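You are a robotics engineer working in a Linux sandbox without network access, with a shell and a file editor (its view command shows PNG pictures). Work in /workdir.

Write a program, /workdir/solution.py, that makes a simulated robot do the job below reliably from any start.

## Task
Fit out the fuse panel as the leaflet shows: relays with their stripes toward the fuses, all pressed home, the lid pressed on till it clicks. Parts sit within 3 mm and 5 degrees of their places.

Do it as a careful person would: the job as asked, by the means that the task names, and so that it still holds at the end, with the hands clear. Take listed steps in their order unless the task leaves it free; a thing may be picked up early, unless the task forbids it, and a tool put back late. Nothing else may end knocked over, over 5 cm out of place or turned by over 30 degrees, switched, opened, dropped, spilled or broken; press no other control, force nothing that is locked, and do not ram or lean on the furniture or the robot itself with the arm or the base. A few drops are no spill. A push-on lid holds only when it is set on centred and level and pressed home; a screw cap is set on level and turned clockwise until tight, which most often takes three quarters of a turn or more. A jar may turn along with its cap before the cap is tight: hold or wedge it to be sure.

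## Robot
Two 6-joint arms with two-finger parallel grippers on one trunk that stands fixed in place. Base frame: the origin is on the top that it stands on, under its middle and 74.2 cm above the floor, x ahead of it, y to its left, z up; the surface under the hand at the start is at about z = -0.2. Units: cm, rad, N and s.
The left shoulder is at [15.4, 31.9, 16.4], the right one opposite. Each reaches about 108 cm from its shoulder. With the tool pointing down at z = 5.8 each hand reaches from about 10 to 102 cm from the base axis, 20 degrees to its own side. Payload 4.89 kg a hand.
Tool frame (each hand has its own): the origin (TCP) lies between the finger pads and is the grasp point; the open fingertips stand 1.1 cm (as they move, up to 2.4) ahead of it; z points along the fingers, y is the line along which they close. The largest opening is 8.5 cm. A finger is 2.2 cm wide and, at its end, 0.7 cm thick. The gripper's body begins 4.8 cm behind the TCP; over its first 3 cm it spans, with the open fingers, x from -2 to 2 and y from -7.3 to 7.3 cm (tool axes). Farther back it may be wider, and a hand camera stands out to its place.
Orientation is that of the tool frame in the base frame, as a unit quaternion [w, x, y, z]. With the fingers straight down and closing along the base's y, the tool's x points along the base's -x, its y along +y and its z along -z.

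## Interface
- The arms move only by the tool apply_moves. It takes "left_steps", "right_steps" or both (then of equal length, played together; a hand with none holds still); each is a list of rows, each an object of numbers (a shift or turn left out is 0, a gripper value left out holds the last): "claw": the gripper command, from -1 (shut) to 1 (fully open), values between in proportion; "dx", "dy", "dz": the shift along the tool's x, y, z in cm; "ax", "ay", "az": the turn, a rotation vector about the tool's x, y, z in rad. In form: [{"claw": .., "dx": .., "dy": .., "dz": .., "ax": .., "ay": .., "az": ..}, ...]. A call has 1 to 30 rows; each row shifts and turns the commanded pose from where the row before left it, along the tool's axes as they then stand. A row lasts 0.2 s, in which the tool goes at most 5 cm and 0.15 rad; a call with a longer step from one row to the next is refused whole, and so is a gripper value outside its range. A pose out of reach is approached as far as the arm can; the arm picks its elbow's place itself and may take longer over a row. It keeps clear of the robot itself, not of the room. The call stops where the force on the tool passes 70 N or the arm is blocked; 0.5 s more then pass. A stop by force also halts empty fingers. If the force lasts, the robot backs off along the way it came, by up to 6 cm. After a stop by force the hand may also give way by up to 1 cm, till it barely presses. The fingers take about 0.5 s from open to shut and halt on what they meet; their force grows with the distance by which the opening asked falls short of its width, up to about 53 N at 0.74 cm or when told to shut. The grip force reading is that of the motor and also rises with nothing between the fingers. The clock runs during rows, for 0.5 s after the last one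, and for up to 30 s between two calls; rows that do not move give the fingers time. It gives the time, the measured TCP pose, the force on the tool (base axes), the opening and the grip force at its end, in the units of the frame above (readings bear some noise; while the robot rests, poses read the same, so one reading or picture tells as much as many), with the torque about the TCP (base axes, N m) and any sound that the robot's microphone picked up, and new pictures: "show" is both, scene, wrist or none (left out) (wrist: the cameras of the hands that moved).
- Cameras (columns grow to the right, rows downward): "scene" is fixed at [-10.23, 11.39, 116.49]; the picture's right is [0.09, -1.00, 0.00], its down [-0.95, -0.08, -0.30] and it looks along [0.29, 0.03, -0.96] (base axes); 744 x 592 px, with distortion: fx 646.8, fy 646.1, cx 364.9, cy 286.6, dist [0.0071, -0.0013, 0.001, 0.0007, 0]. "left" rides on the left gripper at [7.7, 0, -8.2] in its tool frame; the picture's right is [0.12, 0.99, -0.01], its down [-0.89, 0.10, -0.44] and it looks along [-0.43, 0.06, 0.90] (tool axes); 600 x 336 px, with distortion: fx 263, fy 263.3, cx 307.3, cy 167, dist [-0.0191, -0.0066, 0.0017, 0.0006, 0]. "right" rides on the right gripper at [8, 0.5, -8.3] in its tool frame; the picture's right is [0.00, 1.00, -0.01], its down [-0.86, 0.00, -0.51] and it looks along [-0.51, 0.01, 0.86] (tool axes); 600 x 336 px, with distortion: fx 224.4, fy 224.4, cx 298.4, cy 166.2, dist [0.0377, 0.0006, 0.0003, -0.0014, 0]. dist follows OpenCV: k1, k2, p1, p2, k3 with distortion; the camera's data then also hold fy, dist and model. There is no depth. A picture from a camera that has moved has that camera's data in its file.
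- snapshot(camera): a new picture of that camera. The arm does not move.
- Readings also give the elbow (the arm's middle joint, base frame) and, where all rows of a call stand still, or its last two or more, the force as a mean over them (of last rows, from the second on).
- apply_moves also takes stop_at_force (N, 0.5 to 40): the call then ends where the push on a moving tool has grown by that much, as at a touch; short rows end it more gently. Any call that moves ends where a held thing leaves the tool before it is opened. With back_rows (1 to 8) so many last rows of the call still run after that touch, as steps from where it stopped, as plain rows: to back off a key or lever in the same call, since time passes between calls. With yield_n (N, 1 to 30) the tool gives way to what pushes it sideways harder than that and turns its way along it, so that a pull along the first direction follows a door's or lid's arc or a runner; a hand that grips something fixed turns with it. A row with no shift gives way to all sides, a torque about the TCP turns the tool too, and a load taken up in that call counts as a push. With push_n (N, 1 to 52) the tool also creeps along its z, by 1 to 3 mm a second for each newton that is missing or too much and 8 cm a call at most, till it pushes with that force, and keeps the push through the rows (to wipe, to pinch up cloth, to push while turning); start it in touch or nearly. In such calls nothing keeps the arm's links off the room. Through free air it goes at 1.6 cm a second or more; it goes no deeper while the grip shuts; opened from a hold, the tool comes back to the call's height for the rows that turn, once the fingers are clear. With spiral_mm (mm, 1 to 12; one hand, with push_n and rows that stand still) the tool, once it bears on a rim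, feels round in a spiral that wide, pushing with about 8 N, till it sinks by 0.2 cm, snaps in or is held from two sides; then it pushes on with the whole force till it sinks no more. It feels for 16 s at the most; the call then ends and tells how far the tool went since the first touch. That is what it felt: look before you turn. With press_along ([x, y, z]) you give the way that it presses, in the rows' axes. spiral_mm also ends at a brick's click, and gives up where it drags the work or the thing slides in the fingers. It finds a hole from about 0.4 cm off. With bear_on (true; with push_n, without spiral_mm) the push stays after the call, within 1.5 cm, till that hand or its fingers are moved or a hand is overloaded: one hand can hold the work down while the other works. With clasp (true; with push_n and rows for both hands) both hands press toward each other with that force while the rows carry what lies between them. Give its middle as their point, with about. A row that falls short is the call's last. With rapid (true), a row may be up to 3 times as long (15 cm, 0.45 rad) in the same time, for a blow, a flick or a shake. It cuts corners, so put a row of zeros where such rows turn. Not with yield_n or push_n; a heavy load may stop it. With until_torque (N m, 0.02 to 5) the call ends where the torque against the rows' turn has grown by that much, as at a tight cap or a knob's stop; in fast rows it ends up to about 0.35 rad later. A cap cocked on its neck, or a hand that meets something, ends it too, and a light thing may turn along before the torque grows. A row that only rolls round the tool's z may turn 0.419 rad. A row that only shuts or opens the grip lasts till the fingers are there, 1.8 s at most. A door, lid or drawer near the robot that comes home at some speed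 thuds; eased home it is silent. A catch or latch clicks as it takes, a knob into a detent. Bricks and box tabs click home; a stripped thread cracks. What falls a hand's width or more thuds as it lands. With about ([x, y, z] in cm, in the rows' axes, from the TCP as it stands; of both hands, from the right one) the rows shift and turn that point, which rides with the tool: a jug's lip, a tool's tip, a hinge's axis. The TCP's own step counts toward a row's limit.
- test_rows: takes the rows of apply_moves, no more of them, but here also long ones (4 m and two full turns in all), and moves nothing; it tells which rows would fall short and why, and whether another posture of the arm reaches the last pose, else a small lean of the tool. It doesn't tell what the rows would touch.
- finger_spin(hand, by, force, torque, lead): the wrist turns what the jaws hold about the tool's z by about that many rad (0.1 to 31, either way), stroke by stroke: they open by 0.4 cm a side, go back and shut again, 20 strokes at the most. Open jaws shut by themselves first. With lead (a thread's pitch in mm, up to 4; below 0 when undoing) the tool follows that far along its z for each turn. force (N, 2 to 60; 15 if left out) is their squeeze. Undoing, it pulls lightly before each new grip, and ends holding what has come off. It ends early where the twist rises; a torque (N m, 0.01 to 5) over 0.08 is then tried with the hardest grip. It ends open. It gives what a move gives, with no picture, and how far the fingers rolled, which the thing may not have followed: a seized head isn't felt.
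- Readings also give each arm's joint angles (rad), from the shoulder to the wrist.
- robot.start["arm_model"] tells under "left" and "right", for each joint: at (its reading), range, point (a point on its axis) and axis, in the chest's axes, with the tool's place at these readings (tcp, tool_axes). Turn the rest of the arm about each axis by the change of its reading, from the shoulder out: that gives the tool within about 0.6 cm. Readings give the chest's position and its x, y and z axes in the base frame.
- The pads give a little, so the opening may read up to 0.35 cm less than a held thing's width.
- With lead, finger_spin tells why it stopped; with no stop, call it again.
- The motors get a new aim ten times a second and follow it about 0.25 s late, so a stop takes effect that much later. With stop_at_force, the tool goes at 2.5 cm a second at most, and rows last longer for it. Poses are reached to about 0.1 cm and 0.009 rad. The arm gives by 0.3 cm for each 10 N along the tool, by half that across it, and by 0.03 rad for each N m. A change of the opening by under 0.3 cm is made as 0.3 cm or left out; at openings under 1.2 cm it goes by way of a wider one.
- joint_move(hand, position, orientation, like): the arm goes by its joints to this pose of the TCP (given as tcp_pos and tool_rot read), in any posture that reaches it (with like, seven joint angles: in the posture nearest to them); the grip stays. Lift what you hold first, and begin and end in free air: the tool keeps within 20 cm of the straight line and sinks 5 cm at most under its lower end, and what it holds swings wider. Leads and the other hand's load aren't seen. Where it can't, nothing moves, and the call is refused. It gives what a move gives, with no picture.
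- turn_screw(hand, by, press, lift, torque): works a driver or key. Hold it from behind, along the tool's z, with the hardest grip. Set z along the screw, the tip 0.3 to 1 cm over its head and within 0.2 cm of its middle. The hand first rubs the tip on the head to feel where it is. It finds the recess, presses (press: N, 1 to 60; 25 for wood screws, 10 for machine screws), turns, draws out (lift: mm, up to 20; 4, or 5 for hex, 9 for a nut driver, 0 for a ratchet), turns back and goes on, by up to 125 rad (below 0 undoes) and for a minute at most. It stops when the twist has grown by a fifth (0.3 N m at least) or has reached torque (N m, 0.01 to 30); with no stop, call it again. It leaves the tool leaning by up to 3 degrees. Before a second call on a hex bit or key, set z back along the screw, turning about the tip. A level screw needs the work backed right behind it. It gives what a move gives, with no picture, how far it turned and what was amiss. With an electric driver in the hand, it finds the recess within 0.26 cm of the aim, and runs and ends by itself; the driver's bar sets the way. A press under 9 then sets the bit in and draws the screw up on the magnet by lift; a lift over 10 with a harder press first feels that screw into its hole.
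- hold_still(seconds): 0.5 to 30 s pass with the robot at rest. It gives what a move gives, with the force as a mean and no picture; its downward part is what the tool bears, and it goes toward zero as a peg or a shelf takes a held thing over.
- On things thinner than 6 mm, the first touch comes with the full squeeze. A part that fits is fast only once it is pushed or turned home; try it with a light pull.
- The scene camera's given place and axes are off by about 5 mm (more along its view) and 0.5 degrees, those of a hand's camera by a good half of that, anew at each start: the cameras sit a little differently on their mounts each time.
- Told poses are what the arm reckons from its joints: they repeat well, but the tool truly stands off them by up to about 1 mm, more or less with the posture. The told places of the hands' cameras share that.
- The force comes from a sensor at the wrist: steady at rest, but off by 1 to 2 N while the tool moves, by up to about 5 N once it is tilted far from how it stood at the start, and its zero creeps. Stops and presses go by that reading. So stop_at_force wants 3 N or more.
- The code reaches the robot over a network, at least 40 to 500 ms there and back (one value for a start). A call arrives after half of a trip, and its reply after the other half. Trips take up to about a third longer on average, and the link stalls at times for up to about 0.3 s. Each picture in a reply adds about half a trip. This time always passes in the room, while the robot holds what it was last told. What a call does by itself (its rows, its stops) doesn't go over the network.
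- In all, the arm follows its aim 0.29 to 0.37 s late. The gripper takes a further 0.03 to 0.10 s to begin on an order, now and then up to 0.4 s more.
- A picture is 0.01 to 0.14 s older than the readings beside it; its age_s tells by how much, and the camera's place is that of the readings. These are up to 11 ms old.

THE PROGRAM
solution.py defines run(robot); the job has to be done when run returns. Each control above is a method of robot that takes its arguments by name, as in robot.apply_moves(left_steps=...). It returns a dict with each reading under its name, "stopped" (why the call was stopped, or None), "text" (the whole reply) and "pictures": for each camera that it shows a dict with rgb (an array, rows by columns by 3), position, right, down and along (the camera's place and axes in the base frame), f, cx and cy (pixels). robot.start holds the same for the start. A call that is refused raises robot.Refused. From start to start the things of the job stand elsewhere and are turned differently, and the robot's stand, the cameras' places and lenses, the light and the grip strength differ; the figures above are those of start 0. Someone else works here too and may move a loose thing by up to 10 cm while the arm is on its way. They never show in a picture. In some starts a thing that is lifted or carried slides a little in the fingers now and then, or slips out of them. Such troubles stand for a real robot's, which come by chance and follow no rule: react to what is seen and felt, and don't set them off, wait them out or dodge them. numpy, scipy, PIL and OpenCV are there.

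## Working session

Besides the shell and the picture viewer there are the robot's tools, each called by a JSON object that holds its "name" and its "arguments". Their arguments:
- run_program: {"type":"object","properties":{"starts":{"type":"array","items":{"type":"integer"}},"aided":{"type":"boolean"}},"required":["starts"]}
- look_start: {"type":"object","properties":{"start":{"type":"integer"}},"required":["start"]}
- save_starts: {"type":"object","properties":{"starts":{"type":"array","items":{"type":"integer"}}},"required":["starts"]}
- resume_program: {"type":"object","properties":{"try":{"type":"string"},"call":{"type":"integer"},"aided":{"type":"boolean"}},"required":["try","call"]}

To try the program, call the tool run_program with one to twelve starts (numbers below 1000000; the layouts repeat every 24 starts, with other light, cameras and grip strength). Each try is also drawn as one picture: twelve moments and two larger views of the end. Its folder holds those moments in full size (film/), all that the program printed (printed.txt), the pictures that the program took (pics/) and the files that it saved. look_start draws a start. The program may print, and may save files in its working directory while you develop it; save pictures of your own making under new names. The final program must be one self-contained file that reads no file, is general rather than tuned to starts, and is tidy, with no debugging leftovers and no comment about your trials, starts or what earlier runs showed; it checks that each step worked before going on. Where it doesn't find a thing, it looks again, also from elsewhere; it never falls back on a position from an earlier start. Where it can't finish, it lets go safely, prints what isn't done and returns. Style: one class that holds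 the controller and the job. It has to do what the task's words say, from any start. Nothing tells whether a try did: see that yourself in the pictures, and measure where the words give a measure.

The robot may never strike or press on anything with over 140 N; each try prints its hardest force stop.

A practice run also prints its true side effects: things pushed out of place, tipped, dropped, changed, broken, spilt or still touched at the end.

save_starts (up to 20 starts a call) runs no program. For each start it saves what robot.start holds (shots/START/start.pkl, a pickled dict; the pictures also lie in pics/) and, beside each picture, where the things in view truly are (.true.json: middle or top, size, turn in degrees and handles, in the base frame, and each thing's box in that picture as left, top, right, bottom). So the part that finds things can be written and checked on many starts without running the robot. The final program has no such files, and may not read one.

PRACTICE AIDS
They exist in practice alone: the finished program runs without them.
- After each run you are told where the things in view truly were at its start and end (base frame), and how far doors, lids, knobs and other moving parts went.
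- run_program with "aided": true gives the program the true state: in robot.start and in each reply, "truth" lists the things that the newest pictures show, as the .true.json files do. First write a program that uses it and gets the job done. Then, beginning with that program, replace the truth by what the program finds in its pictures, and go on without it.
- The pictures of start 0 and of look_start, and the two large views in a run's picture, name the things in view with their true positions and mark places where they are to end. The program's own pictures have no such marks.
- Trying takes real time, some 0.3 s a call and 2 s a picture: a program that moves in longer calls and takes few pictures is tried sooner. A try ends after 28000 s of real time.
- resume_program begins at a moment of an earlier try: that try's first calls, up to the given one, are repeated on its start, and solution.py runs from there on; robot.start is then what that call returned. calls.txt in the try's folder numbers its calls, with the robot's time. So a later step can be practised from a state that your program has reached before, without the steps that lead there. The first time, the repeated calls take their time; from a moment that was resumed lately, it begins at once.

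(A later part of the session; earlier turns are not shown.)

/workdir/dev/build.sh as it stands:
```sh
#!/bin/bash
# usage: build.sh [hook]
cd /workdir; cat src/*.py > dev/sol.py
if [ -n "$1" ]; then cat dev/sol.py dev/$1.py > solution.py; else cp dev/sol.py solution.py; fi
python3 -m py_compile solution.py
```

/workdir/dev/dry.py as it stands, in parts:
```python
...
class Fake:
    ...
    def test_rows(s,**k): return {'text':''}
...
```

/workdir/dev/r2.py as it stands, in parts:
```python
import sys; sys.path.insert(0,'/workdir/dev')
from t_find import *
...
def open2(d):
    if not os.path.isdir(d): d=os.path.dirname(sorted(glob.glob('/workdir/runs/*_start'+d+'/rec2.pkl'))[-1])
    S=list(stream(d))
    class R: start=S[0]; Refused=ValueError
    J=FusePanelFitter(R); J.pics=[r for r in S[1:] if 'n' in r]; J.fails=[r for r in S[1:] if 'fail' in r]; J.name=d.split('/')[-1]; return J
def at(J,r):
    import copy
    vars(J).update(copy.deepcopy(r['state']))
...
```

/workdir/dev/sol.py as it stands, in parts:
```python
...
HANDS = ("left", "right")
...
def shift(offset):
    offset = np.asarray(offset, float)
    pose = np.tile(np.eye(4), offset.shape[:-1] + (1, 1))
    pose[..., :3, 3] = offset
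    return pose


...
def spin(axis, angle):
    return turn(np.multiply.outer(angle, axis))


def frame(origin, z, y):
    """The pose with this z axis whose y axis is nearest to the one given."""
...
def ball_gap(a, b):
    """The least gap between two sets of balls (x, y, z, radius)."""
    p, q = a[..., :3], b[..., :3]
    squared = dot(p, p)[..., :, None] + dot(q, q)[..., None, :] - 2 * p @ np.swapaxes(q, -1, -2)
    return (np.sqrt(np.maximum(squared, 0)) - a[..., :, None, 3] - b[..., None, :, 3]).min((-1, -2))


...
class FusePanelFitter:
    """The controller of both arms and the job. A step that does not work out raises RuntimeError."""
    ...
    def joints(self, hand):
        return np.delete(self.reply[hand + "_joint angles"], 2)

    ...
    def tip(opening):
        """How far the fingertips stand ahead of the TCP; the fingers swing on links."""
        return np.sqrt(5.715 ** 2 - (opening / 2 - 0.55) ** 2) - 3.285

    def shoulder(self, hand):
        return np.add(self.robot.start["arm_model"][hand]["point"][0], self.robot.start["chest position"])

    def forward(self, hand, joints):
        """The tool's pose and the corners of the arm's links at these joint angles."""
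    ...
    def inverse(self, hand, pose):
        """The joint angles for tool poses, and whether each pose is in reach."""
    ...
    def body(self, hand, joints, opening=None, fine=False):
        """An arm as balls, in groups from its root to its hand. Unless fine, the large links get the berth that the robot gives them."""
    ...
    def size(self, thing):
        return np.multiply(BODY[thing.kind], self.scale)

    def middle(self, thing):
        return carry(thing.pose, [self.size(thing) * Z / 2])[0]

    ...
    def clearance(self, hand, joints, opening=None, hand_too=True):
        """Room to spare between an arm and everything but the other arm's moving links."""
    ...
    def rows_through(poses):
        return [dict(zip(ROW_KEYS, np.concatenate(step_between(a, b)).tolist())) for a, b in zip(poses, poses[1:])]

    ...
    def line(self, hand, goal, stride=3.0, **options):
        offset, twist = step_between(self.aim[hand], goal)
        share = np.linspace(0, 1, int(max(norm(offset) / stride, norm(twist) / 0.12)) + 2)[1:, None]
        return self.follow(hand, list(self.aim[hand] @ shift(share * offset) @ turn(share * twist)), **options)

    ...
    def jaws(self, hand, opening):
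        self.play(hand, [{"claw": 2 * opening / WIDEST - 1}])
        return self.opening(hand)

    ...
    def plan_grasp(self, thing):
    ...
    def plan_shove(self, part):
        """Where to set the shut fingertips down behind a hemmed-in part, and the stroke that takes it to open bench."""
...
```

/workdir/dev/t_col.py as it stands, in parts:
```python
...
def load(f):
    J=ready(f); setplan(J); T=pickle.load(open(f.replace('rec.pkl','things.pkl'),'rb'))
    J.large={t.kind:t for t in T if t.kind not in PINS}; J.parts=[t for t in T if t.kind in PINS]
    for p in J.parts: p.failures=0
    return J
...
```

```bash
cd /workdir && sed -n 830,1128p solution.py
```

```text
    # ------------------------------------------------------------------ fitting shapes to pictures

    def balanced(self, view):
        """A picture's tones with the camera's colour cast taken out."""
        return view.tone - self.tone(100 * self.white[view.hand]) * np.float32((0, 1, 1))

    def appraise(self, view, boxes):
        """Note for each pixel how far off the known things are, and how surely something else shows there."""
        eye, rays = view.pose[:3, 3], self.rays[view.hand][1::3, 1::3] @ view.pose[:3, :3].T
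        known, bench, paper = (cv2.resize(self.ray_depth(eye, rays, group), view.robot.shape[::-1], interpolation=cv2.INTER_NEAREST)
                               for group in (boxes, [self.bench()], [self.leaflet_box(1)]))
        view.depth = np.min([view.robot, known + 0.3, paper], 0)
        tone = self.balanced(view)
        bare = tone[(bench < view.depth) & (tone[..., 1] - tone[..., 2] > 0.15)]
        if len(bare) > 5000:
            self.wood[view.hand] = np.median(bare, 0)
        wood = self.wood[view.hand]
        chroma, light = tone[..., 1:], tone[..., 0] - wood[0]
        share = np.clip(chroma @ wood[1:] / (wood[1:] @ wood[1:]), 0.8, 1.25)
        odd = ramp(norm(chroma - share[..., None] * wood[1:], axis=-1), 0.07, 0.17)

        def lighter_than(ground):
            return light - cv2.blur(light * np.float32(ground), (91, 91)) / (cv2.blur(np.float32(ground), (91, 91)) + 0.02)
        odd = np.maximum(odd, ramp(lighter_than((bench < view.depth) * (1 - odd)), 0.15, 0.28) * (bench < view.depth))
        dull = cv2.dilate(np.uint8(known < 999), np.ones((7, 7))) > 0
        signs = ramp(norm(chroma, axis=-1), 0.25, 0.4), ramp(light, -0.1, 0.15), ramp(lighter_than(known < view.depth), 0.12, 0.32)
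        odd[dull] *= np.max(signs, 0)[dull]
        view.layers = np.dstack([tone, odd])

    def across(self, view, points, along, offsets):
        """A view's layers at some pixels to either side of edges, and how long the edges look there."""
        pixels = self.project(view, points)
        stretch = self.project(view, points + 0.1 * along) - pixels
        normal = unit(stretch)[..., ::-1] * (1, -1)
        values = self.sample(view.layers, pixels + np.multiply.outer(offsets, normal))
        return values, norm(stretch, axis=-1) * self.in_sight(view, points, view.depth)

    def box_score(self, views, size, colour=None):
        """A score for poses of a box: how well its edges and its colour show in the views."""
        edges = [(axis, a * np.roll(axis, 1), b * np.roll(axis, 2), share)
                 for axis in (X, Y, Z) for a, b, share in product((-1, 1), (-1, 1), (-0.38, -0.13, 0.13, 0.38))]
        points = np.array([share * axis + (a + b) / 2 for axis, a, b, share in edges]) * size
        faces = np.array([[a, b] for _, a, b, _ in edges])

        def score(poses):
            total, weight = 2.0, 8.0
            world = carry(poses, points)
            along = np.cross(faces[:, 0], faces[:, 1]) @ np.swapaxes(poses[:, :3, :3], 1, 2)
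            for view in views:
                facing = dot(unit(carry(inv(poses), [view.pose[:3, 3]]) - points)[:, :, None], faces) > 0
                rim = facing[..., 0] != facing[..., 1]
                values, length = self.across(view, world, np.where(facing[..., :1], along, -along), (1.2, 3.5, -1.2, -3.5))
                member = values[..., 3]
                if colour is not None:
                    leeway = 0.12 + 0.55 * norm(colour[1:])
                    member = member * ramp(norm((values[..., :3] - colour) / (0.8 + 2 * leeway, leeway, leeway), axis=-1), 1.4, 0.8)
                contrast = np.tanh(4 * norm(values[0, ..., :3] - values[2, ..., :3], axis=-1))
                outline = 0.4 * contrast + 0.3 * (member[:2] - member[2:]).sum(0)
                crease = facing.all(-1)
                total = total + np.sum(length * (rim * outline + 0.2 * crease * contrast), 1)
                weight = weight + np.sum(length * (rim + 0.1 * crease), 1)
            return total / weight
        return score

    def fit_box(self, score, pose, spread, normal=None):
        """Improve a box's pose, freely or sliding on the plane with this normal; spread is in cm and rad."""
        basis = np.eye(4) if normal is None else frame(0 * Z, normal @ pose[:3, :3], (0.5, 0.6, 0.7))

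        def poses(rows):
            return pose @ basis @ shift(rows[..., :3]) @ turn(rows[..., 3:]) @ basis.T

        free = np.repeat(spread, 3) * (1 if normal is None else (1, 1, 0, 0, 0, 1))
        row, quality = self.climb(lambda rows: score(poses(rows)), np.zeros(6), free, 16 if normal is None else 9, 72)
        return poses(row), quality

    def pin_score(self, views, kind, pose):
        """How well the edges of a part's pins show in the views."""
        width, (start, length) = PIN_WIDTH[kind], (BODY[kind][2], BELOW_BODY[kind][2])
        marks = []
        for x, y, flat in PINS[kind]:
            marks += [((x, y, start + share * length) + side * width * flat, Z) for side in (-0.5, 0.5) for share in (0.3, 0.55, 0.8)]
            marks += [((x, y, start + length) + side * width * flat, flat) for side in (-0.2, 0.2)]
        points, along = np.swapaxes(marks, 0, 1)
        points, along = carry(pose, points * self.scale), along @ pose[:3, :3].T
        if points[:, 2].min() < self.table - 0.4:
            return 0
        total, weight = 1.0, 3.0
        for view in views:
            rays = points - view.pose[:3, 3]
            values, length = self.across(view, points, along, (-1.7, 1.7))
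            length *= self.ray_depth(view.pose[:3, 3], unit(rays), self.boxes_of(Item(kind=kind, pose=pose))[:1]) > norm(rays, axis=1)
            brassy = ramp(-values[..., 2].min(0), 0.15, 0.4) if kind == "relay" else 1
            total += length @ (brassy * np.tanh(4 * norm(values[0, :, :3] - values[1, :, :3], axis=1)))
            weight += length.sum()
        return total / weight

    def print_score(self, views, kind, colour, near):
        """A score for poses of a relay near a given one: how well the print on its head matches the views."""
        points = grid(*[np.linspace(-1.32, 1.32, 23)] * 2, [0])
        ink = np.max([ramp(norm(points[:, None, :2] - np.linspace(ends[:2], ends[2:], 30), axis=-1).min(1) - thickness / 2, 0.1, -0.1)
                      for *ends, thickness in RELAY_PRINT], 0) * (1 if colour.saturation > 0.25 else -1)
        zones = [np.digitize(points[:, 1], (-0.95, -0.55, 0.15)) == zone for zone in range(4)]
        weights = [(kind == "relay") * ramp(unit(near[:3, 3] - view.pose[:3, 3]) @ near[:3, 2], 0.3, 0.7) for view in views]

        def pattern(values):
            return np.concatenate([unit(values[..., zone] - values[..., zone].mean(-1, keepdims=True)) / 2 for zone in zones], -1)

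        def score(poses):
            total = np.zeros(poses.shape[:-2])
            for view, weight in zip(views, weights):
                if weight:
                    total += weight * pattern(self.sample(view.tone[..., 0], self.project(view, carry(poses, points * self.scale)))) @ pattern(ink)
            return total / max(sum(weights), 0.5)
        return score

    @staticmethod
    def by_stripe(printed, pose):
        """A part's pose, turned by quarters about its axis where its print clearly asks for that."""
        nudges = grid(*[np.linspace(-0.48, 0.48, 9)] * 2, [0], np.linspace(-0.28, 0.28, 5))
        turned = pose @ spin(Z, np.arange(4) * np.pi / 2)
        matches = printed(turned[:, None] @ shift(nudges[:, :3]) @ spin(Z, nudges[:, 3])).max(1)
        return turned[matches.argmax() if matches.max() > 0.52 else 0]

    # ------------------------------------------------------------------ finding loose things

    def nearest_views(self, views, point, count):
        seeing = [view for view in views if self.in_sight(view, point, view.depth)]
        return sorted(seeing, key=lambda view: norm(view.pose[:3, 3] - point))[:count]

    def colour_at(self, views, point):
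        """The tone of what lies at a point, its hue and saturation, and how light it is beside the bench."""
        patch = point + grid(*[(-0.4, -0.2, 0, 0.2, 0.4)] * 2, [0])
        around = point * (1, 1, 0) + grid(*[np.linspace(-9, 9, 16)] * 2, [self.table])
        readings = []
        for view in self.nearest_views(views, point, 4) or views:
            pixels = self.project(view, patch)
            tone = np.median(self.sample(view.layers, pixels)[:, :3], 0)
            hue, saturation = self.hue(view.hand, np.median(self.sample(view.picture["rgb"], pixels), 0))
            bench = self.sample(view.layers, self.project(view, around))
            bench = bench[(bench[:, 3] < 0.3) & self.in_sight(view, around, view.depth), 0]
            readings.append([*tone, np.cos(hue), np.sin(hue), saturation, tone[0] - np.median([*bench, self.wood[view.hand][0]])])
        *tone, cos, sin, saturation, light = np.median(readings, 0)
        return Item(tone=np.array(tone), hue=np.arctan2(sin, cos), saturation=saturation, light=light)

    @staticmethod
    def colour_gap(a, b, tint=0.0, glare=0.0):
        """How unlike two colours are; about 1 between red and orange, and between grey and white."""
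        vivid = [ramp(colour.saturation, 0.2, 0.3) for colour in (a, b)]
        hue = np.abs((a.hue - b.hue - tint + np.pi) % (2 * np.pi) - np.pi) / 0.3
        return 4 * abs(vivid[0] - vivid[1]) + min(vivid) * hue + (1 - max(vivid)) * np.abs(a.light - b.light - glare) / 0.4

    def chart(self, views, cells):
        """For points over the bench, how surely an unknown thing is there."""
        total, weight = 0, 1e-6
        for view in views:
            trust = self.in_sight(view, cells, view.depth) / np.sum((cells - view.pose[:3, 3]) ** 2, -1)
            total, weight = total + trust * self.sample(view.layers[..., 3], self.project(view, cells)), weight + trust
        return np.float32(total / weight)

    def bench_cells(self):
        pose, half = self.bench()
        u, v = (np.arange(-reach, reach, CELL) for reach in half[:2])
        return carry(pose, grid(u, v, half[2:])).reshape(len(u), len(v), 3)

    def find_large(self, kind, views):
        """The lid or a holder, if the views show it."""
        size = np.multiply(BELOW_BODY.get(kind, BODY[kind]), self.scale)
        cells = self.bench_cells() + size * Z
        chart = self.chart(views, cells)
        offsets = grid(*[np.arange(-40, 41) * CELL] * 2, [0]).reshape(81, 81, 3)
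        guesses = []
        for angle in np.arange(0, np.pi, 0.1):
            beyond = box_distance(offsets, [box(spin(Z, angle), 0 * Z, size)])
            inside, ring = beyond < 0, (beyond > 0) & (beyond < 2)
            match = cv2.filter2D(chart, -1, inside / inside.sum() - 0.5 * ring / ring.sum(), borderType=cv2.BORDER_CONSTANT)
            guesses.append((match.max(), angle, cells.reshape(-1, 3)[match.argmax()]))
        match, angle, top = max(guesses, key=lambda guess: guess[0])
        if match < 0.6:
            return None
        pose = frame(top - size * Z / 2, -Z, (self.panel @ spin(Z, angle))[:3, 1])
        score = self.box_score(self.nearest_views(views, top, 6), size)
        pose, quality = self.fit_box(score, self.fit_box(score, pose, (0.6, 0.05), Z)[0], (0.15, 0.015), Z)
        return Item(kind=kind, pose=shift((BODY[kind][2] * self.scale * (kind == "lid") + size[2] / 2) * Z) @ pose, quality=quality, failures=0)

    def patch_score(self, views, size, centre):
        """A score for poses of a large box: how well it covers what is unknown round a point, and no bare bench."""
        samples = []
        for view in views:
            eye, rays = view.pose[:3, 3], self.rays[view.hand][::5, ::5] @ view.pose[:3, :3].T
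            telling = (self.ray_depth(eye, rays, [self.bench()]) < view.depth[::5, ::5]) & (norm(np.cross(rays, centre - eye), axis=-1) < 21)
            samples.append((eye, rays[telling], view.layers[::5, ::5, 3][telling] - 0.5))
        return lambda poses: np.array([sum(odd @ (self.ray_depth(eye, rays, [(pose, size / 2)]) < 999) for eye, rays, odd in samples) for pose in poses])

    def find_lid(self, views, place):
        """The lid near a place, or None. After a fall it may lie aslant on something."""
        for view in views:
            self.appraise(view, self.fixtures())
        (to_handle, handle), (to_shell, shell) = self.boxes_of(Item(kind="lid", pose=np.eye(4)))
        covers, rim, grip = self.patch_score(views, 2 * shell, place), self.box_score(views, 2 * shell), self.box_score(views, 2 * handle)

        def score(poses):
            return rim(poses) + 0.5 * grip(poses @ inv(to_shell) @ to_handle)
        level = self.upright(grid(*np.add.outer(place[:2], np.arange(-9, 10, 3)), self.table + shell[2], np.arange(0, np.pi, 0.32))) @ spin(X, np.pi)
        start, fits = level[covers(level).argmax()], []
        for normal in (Z, None, None, None):
            rough = self.fit_box(covers, start, (1.5, 0.15), normal)[0]
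            pose, quality = self.fit_box(score, self.fit_box(score, rough, (0.5, 0.05), normal)[0], (0.15, 0.015), normal)
            if normal is Z or pose[2, 3] > start[2, 3] + 0.5:
                fits.append(Item(kind="lid", pose=pose @ inv(to_shell), quality=quality, failures=0))
        lid = max(fits, key=lambda fit: fit.quality)
        return lid if lid.quality > 0.4 else None

    def kind_of(self, colour):
        return self.seat_kind(min(SEATS, key=lambda seat: self.colour_gap(colour, self.plan[seat])))

    def fit_body(self, views, point, size, tone):
        """The pose of a part's body near a point, and how well it fits. Most lie flat; some stand or lean."""
        score = self.box_score(views, size, tone)
        heights = np.unique(np.round([self.table, point[2] - 0.8], 2)) + size[1] / 2
        places = self.upright(grid(*np.add.outer(point[:2], (-0.6, -0.2, 0.2, 0.6)), heights, np.arange(0, np.pi, 0.2)))
        lying = places @ spin(X, np.pi / 2)
        pose, quality = self.fit_box(score, lying[score(lying).argmax()], (0.25, 0.12), Z)
        if quality > 0.8 or len(views) < 2:
            return pose, quality
        places = self.upright(grid(*np.add.outer(point[:2], (-0.5, 0, 0.5)), point[2] + np.arange(-0.5, 2.1, 0.5), np.arange(0, np.pi, 0.3)))
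        rests = [np.eye(4), spin(Y, np.pi / 2), spin(X, np.pi / 2)] if np.ptp(size) > 1 else [np.eye(4)]
        for start in [pose] + [places[score(places @ rest).argmax()] @ rest for rest in rests]:
            raised, merit = self.fit_box(score, start, (0.25, 0.15))
            lowest = raised[2, 3] - np.abs(raised[2, :3]) @ size / 2 - self.table
            propped = box_distance(raised[:3, 3], self.fixtures()) < 2.3 or raised[2, 3] > self.table + size[1] / 2 + 0.45
            if merit - 0.05 > quality and lowest > -0.2 and propped:
                pose, quality = raised, merit - 0.05
        return pose, quality

    def fit_part(self, views, point):
        """The fuse or relay that shows at a point, or None."""
        views = self.nearest_views(views, point, 4)
        if not views:
            return None
        colour = self.colour_at(views, point)
        for _ in range(2):
            kind = self.kind_of(colour)
            size = np.multiply(BODY[kind], self.scale)
            pose, quality = self.fit_body(views, point, size, colour.tone)
            colour = self.colour_at(views, pose[:3, 3] + 0.45 * Z / np.max(np.abs(pose[2, :3]) / size))
            if self.kind_of(colour) == kind:
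                options = [pose @ twist @ shift(-size * Z / 2) for twist in CUBE_TURNS
                           if np.allclose(np.abs(twist[:3, :3]) @ size, size, atol=0.4)]
                pose = max(options, key=lambda option: self.pin_score(views, kind, option))
                pose = self.by_stripe(self.print_score(views, kind, colour, pose), pose)
                return Item(kind=kind, pose=pose, colour=colour, quality=quality, failures=0)
        return None

    def find_parts(self, views, centre, radius):
        """The fuses and relays that the views show within a radius, and the spots where something shows that fits neither."""
        cells = self.bench_cells()
        for pose, half in self.fixtures():
            if abs(pose[2, 2]) > 0.99 and half.max() > 4:
                covered = box_distance(cells, [(pose, half + 99 * Z)]) < 0
                cells[covered, 2] = np.maximum(cells[covered, 2], pose[2, 3] + half[2])
        cells += 0.8 * Z
        chart = self.chart(views, cells)
        peaks = cv2.GaussianBlur(chart, (0, 0), 0.7 / CELL) - 0.7 * cv2.GaussianBlur(chart, (0, 0), 3 / CELL)
        found = (peaks == cv2.dilate(peaks, np.ones((5, 5)))) & (peaks > 0.3) & (norm((cells - centre)[..., :2], axis=-1) < radius)
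        parts, taken = [], [self.boxes_of(part)[0] for part in self.seated.values()]
        spots = sorted(zip(peaks[found], cells[found]), key=lambda spot: -spot[0])[:30]
        for peak, point in spots:
            part = self.fit_part(views, point) if box_distance(point, taken) > 0.3 else None
            if part and part.quality > 0.42 and box_distance(self.middle(part), [*taken, *self.panel_boxes(), self.leaflet_box(1)]) > 0:
                part.quality = min(part.quality, peak + 0.12)
                parts.append(part)
                taken += self.boxes_of(part)
        return parts, [point for _, point in spots if box_distance(point, taken) > 2]

    # ------------------------------------------------------------------ keeping track of the bench

    def stray(self, spread):
        """A small level offset, so that a second look or try differs from the first."""
        return self.random.uniform(-spread, spread, 3) * (1, 1, 0)

    def find_landmarks(self):
        """Find the panel and the leaflet from high up."""
        view = self.look_at(26 * X + self.stray(3), Z, 48, down=X, loyalty=30)
        self.panel = self.find_panel(view)
        if self.panel is None:
            raise RuntimeError("the panel is not in sight")
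        view = self.look_at((55, 0, 10) + self.stray(3), (-0.8, 0, 1), 48, [view.hand], X, loyalty=30)
        self.leaflet = self.find_leaflet(view)
        if self.leaflet is None:
            raise RuntimeError("the leaflet is not in sight")
        self.headroom = 7.5
        return view

    def study_leaflet(self, hand):
        _, up, facing, _ = self.leaflet.pose[:3].T
        target = carry(self.leaflet.pose, [np.multiply((0.2, 0.14, 0), self.leaflet.size[0]) + self.stray(0.7)])[0]
        self.read_leaflet(self.look_at(target, facing, 21, [hand], unit(up * (1, 1, 0)), loyalty=20))

    def survey(self):
```

```bash
cd /workdir && python3 - <<'E'
import cv2,numpy as np,json
d='runs/039_start163/pics/'
ns=['337_right','339_left','341_left','345_right','355_left','357_left']
ims=[]
for n in ns:
    im=cv2.imread(d+n+'.png'); cv2.putText(im,n,(5,325),0,.7,(0,255,255),2); ims.append(im)
    j=json.load(open(d+n+'.json')); print(n,{k:np.round(j[k],2).tolist() for k in ('position','along','down')})
cv2.imwrite('tmp/a.png',np.vstack([np.hstack(ims[i:i+2]) for i in range(0,6,2)]))
E
sed -n 108,140p runs/037_start139/log.txt | cut -c1-200
```

```text
337_right {'position': [26.74, 6.16, 29.26], 'along': [0.1, -0.06, -0.99], 'down': [0.99, 0.08, 0.09]}
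339_left {'position': [15.83, 20.12, 20.25], 'along': [-0.37, 0.51, -0.78], 'down': [-0.85, 0.15, 0.51]}
341_left {'position': [15.35, 30.82, 21.82], 'along': [-0.06, -0.26, -0.96], 'down': [0.39, -0.89, 0.22]}
345_right {'position': [13.71, 18.55, 15.9], 'along': [0.0, 0.53, -0.85], 'down': [-0.17, 0.83, 0.52]}
355_left {'position': [50.07, 20.66, 17.28], 'along': [-0.48, -0.39, -0.78], 'down': [-0.53, -0.58, 0.62]}
357_left {'position': [36.87, 11.6, 17.36], 'along': [0.57, 0.28, -0.77], 'down': [0.74, 0.24, 0.63]}
 559  535    *call 277 left {}  snap [25.14, 12.85, 6.26] F [-4.1, 4.7, 41.7] w 0.85 []
 561  536   feel_in left [25.11 13.08  5.3 ] 1.19 -> True
 564  538 fit_seat (1, 1) call 280 pic 69
 571  544  note_parts pics[69, 70] [14.31 49.34 -0.02] 8 -> [fuse[14.4 49.3 -0. ] q0.84 h129]
 571  544  plan_grasp fuse[14.4 49.3 -0. ] q0.84 h129 -> left c11.5 o5.0
 571  544  pick_up fuse[14.4 49.3 -0. ] q0.84 h129 left c11.5 o5.0 call 284 pic 71
 588  554  set_down left call 291 pic 72
 617  576  note_parts pics[72, 73] [ 5.4  27.02 -0.02] 8 -> [fuse[10.  22.7 -0. ] q0.74 h12, fuse[12.3 30.3 -0. ] q0.86 h-138, fuse[ 5.6 27.  -0. ] q0.84 h127]
 617  577  plan_grasp fuse[ 5.6 27.  -0. ] q0.84 h127 -> right c9.6 o5.0
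 617  577  pick_up fuse[ 5.6 27.  -0. ] q0.84 h127 right c9.6 o5.0 call 303 pic 74
 635  586  set_down right call 309 pic 75
 657  603  note_parts pics[75, 76] [40.5   7.27 -0.02] 8 -> [fuse[40.5  7.3 -0. ] q0.82 h125]
 657  604  plan_grasp fuse[40.5  7.3 -0. ] q0.82 h125 -> right c1.7 o4.5
 657  604  pick_up fuse[40.5  7.3 -0. ] q0.82 h125 right c1.7 o4.5 call 317 pic 77
 668  610   !! pick_up the jaws did not close on the fuse call 324 pic 78
 670  611 fit_seat (1, 1) call 325 pic 78
 676  617  note_parts pics[78, 79] [42.49 -2.25  0.12] 8 -> [fuse[41.8 -1.1 -0. ] q0.87 h124, fuse[45.1  4.2 -0. ] q0.86 h125]
 676  618  plan_grasp fuse[41.8 -1.1 -0. ] q0.87 h124 -> right c1.8 o4.5
 676  618  pick_up fuse[41.8 -1.1 -0. ] q0.87 h124 right c1.8 o4.5 call 329 pic 80
 687  624  hand_over right call 334 pic 81
 687  625   plan_meeting right -> c4.1 [43.  5. 12.]
 704  641   measure_grip right pics[81, 82] [ 0.  0. -0.] [ 0. -0. -0.]
 704  641   plan_meeting right -> c-8.0 [43.  5. 12.]
 715  651   measure_grip left pics[83, 84] [-0. -0.  0.] [-0. -0. -0.]
 715  651  plug_in left (1, 1) call 348 pic 85
 721  656   measure_grip left pics[85] [0. 0. 0.] [ 0. -0. -0.]
 727  666    *call 356 left {'push_n': 12, 'spiral_mm': 4} it sank and bears again, or is held from two sides; the comm None [25.55, 9.55, 7.25] F [-0.3, 0.4, 2.3] w 0.85 [[-0.2, 0.07, -0.18]]
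 735  667    *call 357 left {}  None [25.55, 9.54, 7.27] F [-2.4, 2.7, 15.2] w 0.85 []
 736  668    *call 358 left {}  None [25.56, 9.54, 7.0] F [-3.6, 3.9, 21.1] w 0.85 []
 737  669    *call 359 left {}  None [25.51, 9.53, 6.9] F [-2.8, 3.3, 29.9] w 0.85 []
 739  670    *call 360 left {}  None [25.53, 9.55, 6.86] F [-4.8, 0.9, 33.3] w 0.85 []
 744  674    is_held_in left -> True
 744  675    *call 365 left {}  None [25.56, 9.56, 6.89] F [-2.7, 2.7, 14.6] w 0.85 []
```

View /workdir/tmp/a.png

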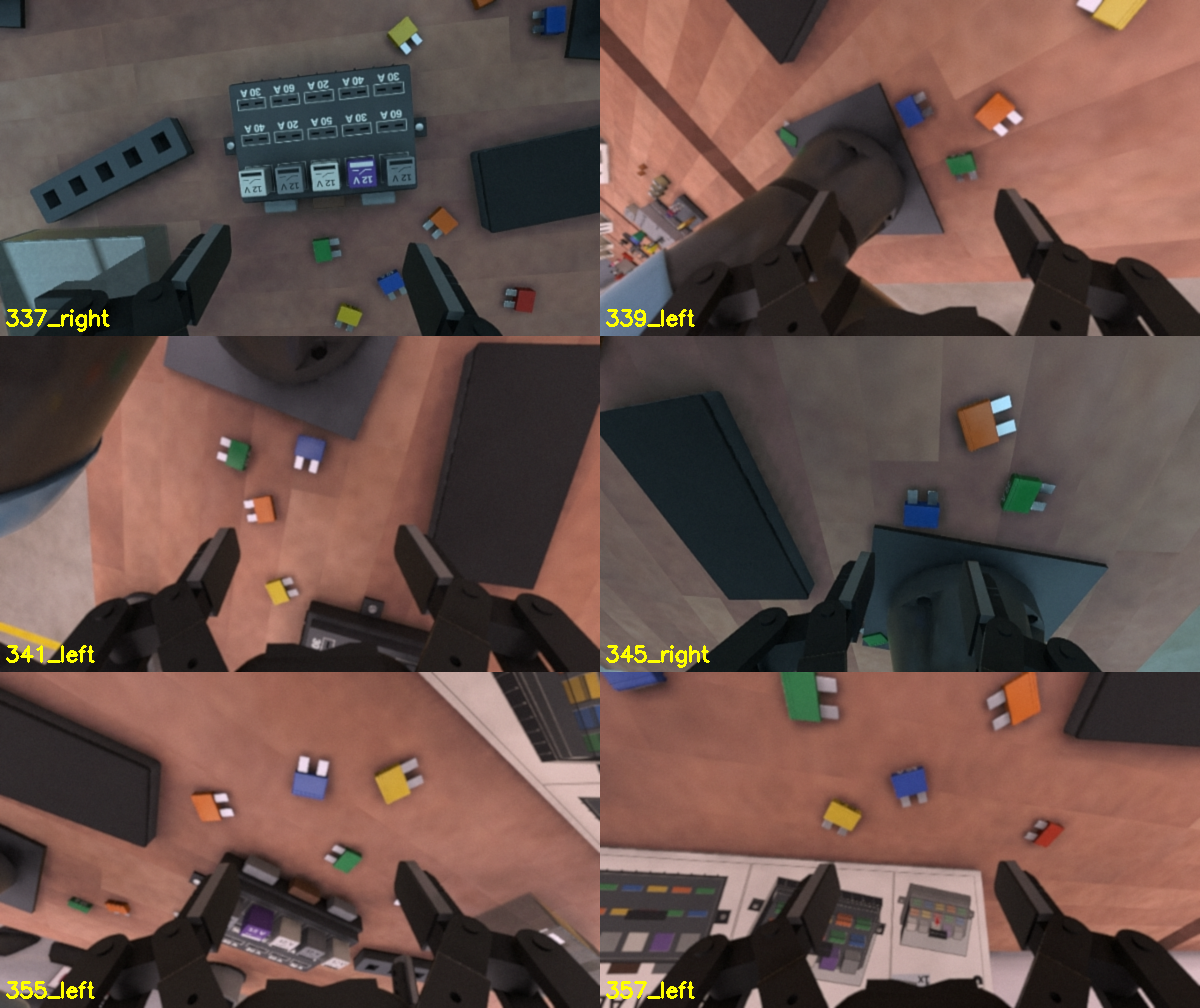

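```bash
cd /workdir && python3 - <<'E'
import cv2,numpy as np,json
d='runs/039_start163/pics/'
ns=['409_left','411_left','414_left','576_left']
ims=[]
for n in ns:
    im=cv2.imread(d+n+'.png'); cv2.putText(im,n,(5,325),0,.7,(0,255,255),2); ims.append(im)
    j=json.load(open(d+n+'.json')); print(n,{k:np.round(j[k],2).tolist() for k in ('position','along','down')})
cv2.imwrite('tmp/a.png',np.vstack([np.hstack(ims[i:i+2]) for i in range(0,4,2)]))
E
cat > dev/t_base.py <<'E'
import sys; sys.path.insert(0,'/workdir/dev')
from r2 import *
J=open2('139'); at(J,J.pics[71])
p=min(J.parts,key=lambda p:norm(J.middle(p)-(14.4,49.3,0)))
print(p.pose, J.table, J.scale, {k:J.middle(v) for k,v in J.large.items()})
def put(x,y,a):
    p.pose=shift((x,y,J.table+0.42))@spin(Z,np.radians(a))@frame(0*Z,X,Z)@shift(-J.size(p)*Z/2)
for x,y,a in ((14.4,49.3,-140),(15.2,49.1,-142),(14.5,47.9,-178),(14.5,47.9,2)):
    put(x,y,a); t=time.time(); c=J.plan_grasp(p); s=J.plan_shove(p)
    print(x,y,a,c.hand,c.cost,s.hand,s.cost,time.time()-t)
    if c.hand: print(c.goal, J.inverse(c.hand,c.goal))
E
python3 dev/t_base.py
```

```text
409_left {'position': [21.18, 43.46, 22.9], 'along': [-0.08, 0.4, -0.91], 'down': [0.76, 0.62, 0.2]}
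411_left {'position': [17.26, 54.14, 21.66], 'along': [0.11, -0.14, -0.98], 'down': [0.93, 0.38, 0.05]}
414_left {'position': [27.48, 59.2, 11.3], 'along': [-0.72, -0.53, -0.45], 'down': [-0.36, -0.27, 0.89]}
576_left {'position': [19.64, 45.46, 21.28], 'along': [-0.01, 0.07, -1.0], 'down': [0.92, -0.39, -0.04]}
[[ 0.79 -0.    0.61 13.77]
 [ 0.61  0.   -0.79 50.08]
 [ 0.    1.    0.   -0.02]
 [ 0.    0.    0.    1.  ]] -0.44109681000687884 0.9365097497359663 {'lid': array([ 47.45, -21.48,   4.99]), 'fuse holder': array([28.83, 33.97,  0.5 ]), 'relay holder': array([ 32.05, -17.14,   0.5 ])}
14.4 49.3 -140 left 9.438453319449504 None inf 0.5883305072784424
[[ 0.64  0.64 -0.43 15.12]
 [ 0.53 -0.77 -0.36 49.91]
 [-0.56  0.   -0.83  2.29]
 [ 0.    0.    0.    1.  ]] (array([-1.26, -0.3 ,  2.73,  1.91,  1.87,  2.66]), np.True_)
15.2 49.1 -142 left 9.068365111537508 None inf 0.5390064716339111
[[ 0.66  0.62 -0.44 15.71]
 [ 0.51 -0.79 -0.34 49.5 ]
 [-0.56  0.   -0.83  2.29]
 [ 0.    0.    0.    1.  ]] (array([-1.21, -0.29,  2.73,  1.91,  1.86,  2.67]), np.True_)
14.5 47.9 -178 None inf None inf 0.8853545188903809
14.5 47.9 2 None inf None inf 0.8993127346038818
```

View /workdir/tmp/a.png

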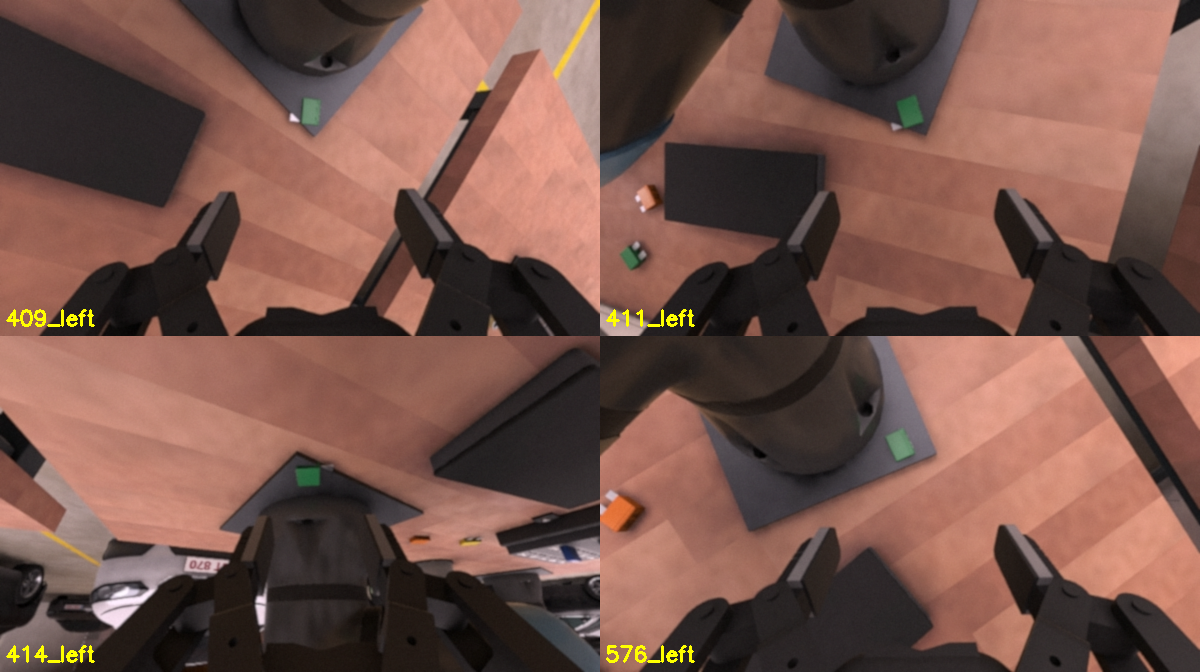

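```bash
cd /workdir && cat dev/probe.py | head -60; cat dev/ed.py; cat dev/t_probe3.py | head -30
```

```text
def run(robot):
    import pickle, re, time
    J = FusePanelFitter(robot); rnd = np.random.default_rng(int(abs(robot.start['left_tcp_pos'][0]) * 100)); out = []; t0 = time.time()
    plates = [box(shift(J.shoulder(k) * (1, 1, 0)), -Z, (20, 20, 2)) for k in HANDS]
    def gaps(h, q):
        a = J.body(h, q); o = J.body(OTHER[h], J.joints(OTHER[h])); end = np.concatenate([a.knuckle, a.wrist, a.hand], -2)
        oend = np.concatenate([o.forearm, o.knuckle, o.wrist], -2)
        return np.stack([ball_gap(a.hand, o.root), ball_gap(a.hand, a.root), ball_gap(a.all, J.mast()), (box_distance(a.hand[..., :3], plates) - a.hand[..., 3]).min(-1) + 1.5,
                         ball_gap(a.hand, o.hand) + 1.5, ball_gap(a.hand, a.forearm), ball_gap(a.all, oend), ball_gap(np.concatenate([a.knuckle, a.wrist], -2), np.vstack([o.root, o.hand])),
                         ball_gap(np.concatenate([a.knuckle, a.wrist], -2), a.root)], -1)
    for h in HANDS: J.line(h, shift(max(45 - J.aim[h][2, 3], 0) * Z) @ J.aim[h])
    for h, pan, w, opan in [('right', 0.6, 4.5, -1.2), ('right', -0.5, 1.5, -0.3), ('left', -0.3, 4.5, -0.2), ('left', 0.6, 8.5, -0.8)]:
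        o = OTHER[h]
        J.try_travel(o, np.array([opan, -0.35, 1.6, 1.25, 1.57, 0]), w); J.try_travel(h, np.array([pan, -0.1, 1.4, 1.3, 1.57, 0]), w)
        q0 = J.joints(h); count = np.zeros(9); want = np.array([50, 40, 30, 10, 20, 15, 15, 15, 10])
        for it in range(12):
            n = 3000
            P = frame(rnd.uniform((-12, -65, 0), (50, 65, 25 if it % 3 else 70), (n, 3)), -Z + rnd.normal(size=(n, 3)) * (0.35 if it % 2 else 0.8), rnd.normal(size=(n, 3)))
            D = unit(rnd.normal(size=(n, 3)) + 0.7 * Z)
            Q, ok = J.inverse(h, shift(D[:, None] * np.array([0, 4, 8.4])[:, None]) @ P[:, None]); ok = ok.all(1) & (np.ptp(Q, axis=1).max(1) < 0.6)
            P, D, Q = P[ok], D[ok], Q[ok]; g = gaps(h, Q[:, 0]); ok = (g.min(1) < 0) & (g.min(1) > -2) & (count < want)[g.argmin(1)]
            P, D, Q, g = P[ok], D[ok], Q[ok], g[ok]
            if not len(P): continue
            ok = gaps(h, Q[:, 2]).min(1) > 4.5
            for p, d, q, k in zip(P[ok], D[ok], Q[ok], g[ok].argmin(1)):
                if count[k] >= want[k] or gaps(h, np.linspace(q0, q[2], 25)).min() < 4.2: continue
                poses = [J.aim[h], *J.forward(h, np.linspace(q0, q[2], 7)[1:])[0], *(shift(np.outer(np.linspace(8.4, 0, 25)[1:], d)) @ p)]
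                try: r = robot.test_rows(**{h + '_steps': J.rows_through(poses)})
                except robot.Refused as e: continue
                count[k] += 1; out.append(dict(h=h, k=k, poses=np.array(poses), other=J.joints(o), w=J.opening(h), text=r['text']))
        print(h, count, int(time.time() - t0))
    pickle.dump((dict(robot.start), out), open('probe.pkl', 'wb'))
def sub(f,a,b,n=1):
    f='/workdir/'+f; s=open(f).read(); assert s.count(a)>=1,(f,a); assert n==0 or s.count(a)==n,(f,a,s.count(a)); open(f,'w').write(s.replace(a,b))
import sys,re; sys.path.insert(0,'/workdir/dev')
from t_probe import *
np.set_printoptions(precision=1,suppress=True,linewidth=220)
D=data(); rows=[]
for r in D:
    if r['k'] not in (0,1) or not r['why']: continue
    J,h=r['J'],r['h']; own=r['k']==1; a=caps(J,h,r['q'],r['w']); o=a if own else caps(J,OTHER[h],r['other'],r['w'])
    c=J.forward(h if own else OTHER[h],r['q'] if own else r['other'])[1]; F=frame(c[1],c[4]-c[1],c[2]-c[1])
    H=np.vstack([a['palm'],a['fing'],a['w2b']]); R=np.vstack([o['sh'],o['ua0'],o['ua1']])
    d=norm(H[:,None,:3]-R[:,:3],axis=-1)-H[:,3:]-R[:,3]; i,j=np.unravel_index(d.argmin(),d.shape); n=unit(H[i,:3]-R[j,:3])
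    rows.append((d.min(),r['k'],r['w'],ball_gap(a['cam'],R),*carry(inv(r['P']),[H[i,:3]-n*H[i,3]])[0],*(-n@r['P'][:3,:3]),*carry(inv(F),[R[j,:3]+n*R[j,3]])[0]))
rows=np.array(rows); np.save('/workdir/tmp/rows.npy',rows)
im=np.full((700,1500,3),255,np.uint8)
for v in rows:
    col=tuple(int(x) for x in cv2.applyColorMap(np.uint8([[np.clip(v[0]/5,0,1)*255]]),cv2.COLORMAP_JET)[0,0])
    for (ox,oy,a,b) in ((200,150,v[4],-v[6]),(500,150,v[5],-v[6]),(850,550,v[10],-v[12]),(1150,550,v[11],-v[12]),(200,600,v[4],v[5])):
        cv2.circle(im,(int(ox+a*13),int(oy+b*13)),3,col,-1 if v[1] else 1)
cv2.imwrite('/workdir/tmp/a.png',im)
for w in (1.5,4.5,8.5):
  for k in (0,1):
    s=(abs(rows[:,2]-w)<.5)&(rows[:,1]==k); print(w,k,s.sum(),np.percentile(rows[s,0],(0,10,50,90,100)))
print(rows[np.argsort(-rows[:,0])[:14]])
```

```bash
cd /workdir && cat > dev/probe4.py <<'E'

def run(robot):
    import re
    np.set_printoptions(precision=2, suppress=True, linewidth=200)
    J = FusePanelFitter(robot); h = 'left'; J.table = -0.45
    print(robot.start['arm_model'][h]['range'])
    for k in HANDS: J.line(k, shift(max(40 - J.aim[k][2, 3], 0) * Z) @ J.aim[k])
    J.jaws(h, 0); q0 = J.joints(h); base = J.shoulder(h) * (1, 1, 0); first = True
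    radii = np.arange(14, 7.9, -0.3)
    for az in (0.65, 1.2):
        out = np.array([np.cos(az), np.sin(az), 0])
        for lean in (0.5, 0.7, 0.9, 1.1):
            for roll in (0, np.pi / 2, np.pi, -np.pi / 2):
                P = shift(base + np.outer(radii, out) + 1.0 * Z) @ spin(Z, az) @ spin(Y, np.pi + lean) @ spin(Z, roll) @ shift(-J.tip(0) * Z)
                Q, ok = J.inverse(h, P)
                if not ok[0]: continue
                qa = J.inverse(h, P[0] @ shift(-9 * Z))[0]
                poses = [J.aim[h], *J.forward(h, np.linspace(q0, qa, 9)[1:])[0], *P]
                try: r = robot.test_rows(left_steps=J.rows_through(poses))
                except robot.Refused as e: print('ref', e); continue
                room = J.clearance(h, Q, 0, hand_too=False)
                a = J.body(h, Q, 0); own = ball_gap(np.concatenate([a.knuckle, a.wrist, a.hand], -2), a.root) - 1.5
                print(az, lean, round(roll, 1), 'joint limit r', radii[ok][-1].round(1), 'room>-1 r', radii[room > -1][-1:].round(1), 'own', own[[0, 7, 14]], '|', r['text'][:400 if first else 110].replace('\n', ' ')); first = False
E
dev/build.sh probe4
```

```text
(no output)
```

{"name": "run_program", "arguments": {"starts": [163], "aided": true}}

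```text
start 163: the program ran to its end; ended at 13 s after 29 calls; force stops 0; side effects: none; picture: runs/041_start163/film.png
truly, at the start (base frame, cm): blade fuse middle [15.0, 14.5, 0.0], turned -46.0 degrees; blade fuse middle [49.2, 11.1, 0.0], turned -104.0 degrees; blade fuse middle [40.3, 7.8, 0.0], turned 15.0 degrees; blade fuse middle [14.8, 48.8, 0.0], turned -142.0 degrees; blade fuse middle [35.9, 20.7, 0.0], turned -130.0 degrees; blade fuse middle [9.5, 22.4, 0.0], turned 121.0 degrees; blade fuse middle [44.4, 31.4, 0.0], turned 180.0 degrees; blade fuse middle [12.4, 29.6, 0.0], turned -173.0 degrees; blade fuse middle [44.2, 16.2, 0.0], turned -56.0 degrees; cube relay middle [17.9, -4.2, 0.8], turned -122.0 degrees; cube relay middle [48.7, 0.8, 0.8], turned 80.0 degrees; cube relay middle [15.4, -18.4, 0.8], turned 157.0 degrees; cube relay middle [31.7, -17.1, 2.3], turned -3.0 degrees; cube relay middle [21.7, -12.2, 0.8], turned -9.0 degrees; panel lid middle [47.4, -21.6, 2.7], turned -81.0 degrees; fuse panel leaflet middle [64.3, 10.2, 12.1], turned -79.0 degrees
truly, at the end (base frame, cm): blade fuse middle [15.0, 14.5, 0.0], turned -46.0 degrees; blade fuse middle [49.2, 11.1, 0.0], turned -104.0 degrees; blade fuse middle [40.3, 7.8, 0.0], turned 15.0 degrees; blade fuse middle [14.8, 48.8, 0.0], turned -142.0 degrees; blade fuse middle [35.9, 20.7, 0.0], turned -130.0 degrees; blade fuse middle [9.5, 22.4, 0.0], turned 121.0 degrees; blade fuse middle [44.4, 31.4, 0.0], turned 180.0 degrees; blade fuse middle [12.4, 29.6, 0.0], turned -173.0 degrees; blade fuse middle [44.2, 16.2, 0.0], turned -56.0 degrees; cube relay middle [17.9, -4.2, 0.8], turned -122.0 degrees; cube relay middle [48.7, 0.8, 0.8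], turned 80.0 degrees; cube relay middle [15.4, -18.4, 0.8], turned 157.0 degrees; cube relay middle [31.7, -17.1, 2.3], turned -3.0 degrees; cube relay middle [21.7, -12.2, 0.8], turned -9.0 degrees; panel lid middle [47.4, -21.6, 2.7], turned -81.0 degrees; fuse panel leaflet middle [64.3, 10.2, 12.1], turned -79.0 degrees
rad; 
0.65 0.9 -1.6 joint limit r 8.0 room>-1 r [10.4] own [ 2.62  0.59 -1.42] | left hand would fall short: row 28, 29 (row 28: the arm would meet the robot's body; short by 0.4 cm and 0.0 r
0.65 1.1 0 joint limit r 8.0 room>-1 r [9.8] own [ 3.24  1.23 -0.76] | every row is in reach
0.65 1.1 1.6 joint limit r 8.0 room>-1 r [10.1] own [ 2.84  0.8  -1.21] | every row is in reach
0.65 1.1 -1.6 joint limit r 8.0 room>-1 r [10.1] own [ 2.84  0.8  -1.21] | every row is in reach
1.2 0.7 0 joint limit r 11.0 room>-1 r [12.2] own [ 0.82 -1.24 -3.22] | left hand would fall short: row 24, 25, 26, 27, 28, 29 (row 24: the arm would meet the robot's body; short by 
1.2 0.7 1.6 joint limit r 11.0 room>-1 r [10.7] own [ 2.41  0.37 -1.64] | left hand would fall short: row 24, 25, 26, 27, 28, 29 (row 24: the arm would meet the robot's body; short by 
1.2 0.7 3.1 joint limit r 11.0 room>-1 r [10.1] own [ 2.96  0.93 -1.06] | left hand would fall short: row 24, 25, 26, 27, 28, 29 (row 24: the arm would meet the robot's body; short by 
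1.2 0.7 -1.6 joint limit r 11.0 room>-1 r [10.7] own [ 2.41  0.37 -1.64] | left hand would fall short: row 24, 25, 26, 27, 28, 29 (row 24: the arm would meet the robot's body; short by 
1.2 0.9 0 joint limit r 8.0 room>-1 r [9.8] own [ 3.11  1.09 -0.9 ] | left hand would fall short: row 26, 27, 28, 29 (row 26: the arm would meet the robot's body; short by 0.4 cm a
1.2 0.9 1.6 joint limit r 8.0 room>-1 r [10.4] own [ 2.62  0.59 -1.42] | left hand would fall short: row 25, 26, 27, 28, 29 (row 25: the arm would meet the robot's body; short by 0.4 
1.2 0.9 3.1 joint limit r 8.0 room>-1 r [9.8] own [ 3.11  1.09 -0.9 ] | left hand would fall short: row 26, 27, 28, 29 (row 26: the arm would meet the robot's body; short by 0.5 cm a
1.2 0.9 -1.6 joint limit r 8.0 room>-1 r [10.4] own [ 2.62  0.59 -1.42] | left hand would fall short: row 25, 26, 27, 28, 29 (row 25: the arm would meet the robot's body; short by 0.4 
1.2 1.1 0 joint limit r 8.0 room>-1 r [9.8] own [ 3.24  1.23 -0.76] | left hand would fall short: row 29 (row 29: the arm would meet the robot's body; short by 0.6 cm and 0.0 rad; 
1.2 1.1 1.6 joint limit r 8.0 room>-1 r [10.1] own [ 2.84  0.8  -1.21] | left hand would fall short: row 27, 28, 29 (row 27: the arm would meet the robot's body; short by 0.3 cm and 0
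1.2 1.1 -1.6 joint limit r 8.0 room>-1 r [10.1] own [ 2.84  0.8  -1.21] | left hand would fall short: row 27, 28, 29 (row 27: the arm would meet the robot's body; short by 0.3 cm and 0
```

```bash
cd /workdir && dev/build.sh && md5sum solution.py dev/final_a.py && grep -n "def plan_shove" -A42 src/60_grasp.py | head -5; ls -d runs/04*
```

```text
9307c5637ab177af973dfe8f388ec849  solution.py
9307c5637ab177af973dfe8f388ec849  dev/final_a.py
181:    def plan_shove(self, part):
182-        """Where to set the shut fingertips down behind a hemmed-in part, and the stroke that takes it to open bench."""
183-        middle, boxes = self.middle(part), self.obstacles(part)
184-        outline = np.vstack([carry(pose, grid(*[(-1, 0, 1)] * 3) * half) for pose, half in self.boxes_of(part)])
185-        outline[:, 2] = middle[2]
runs/041_start163
```

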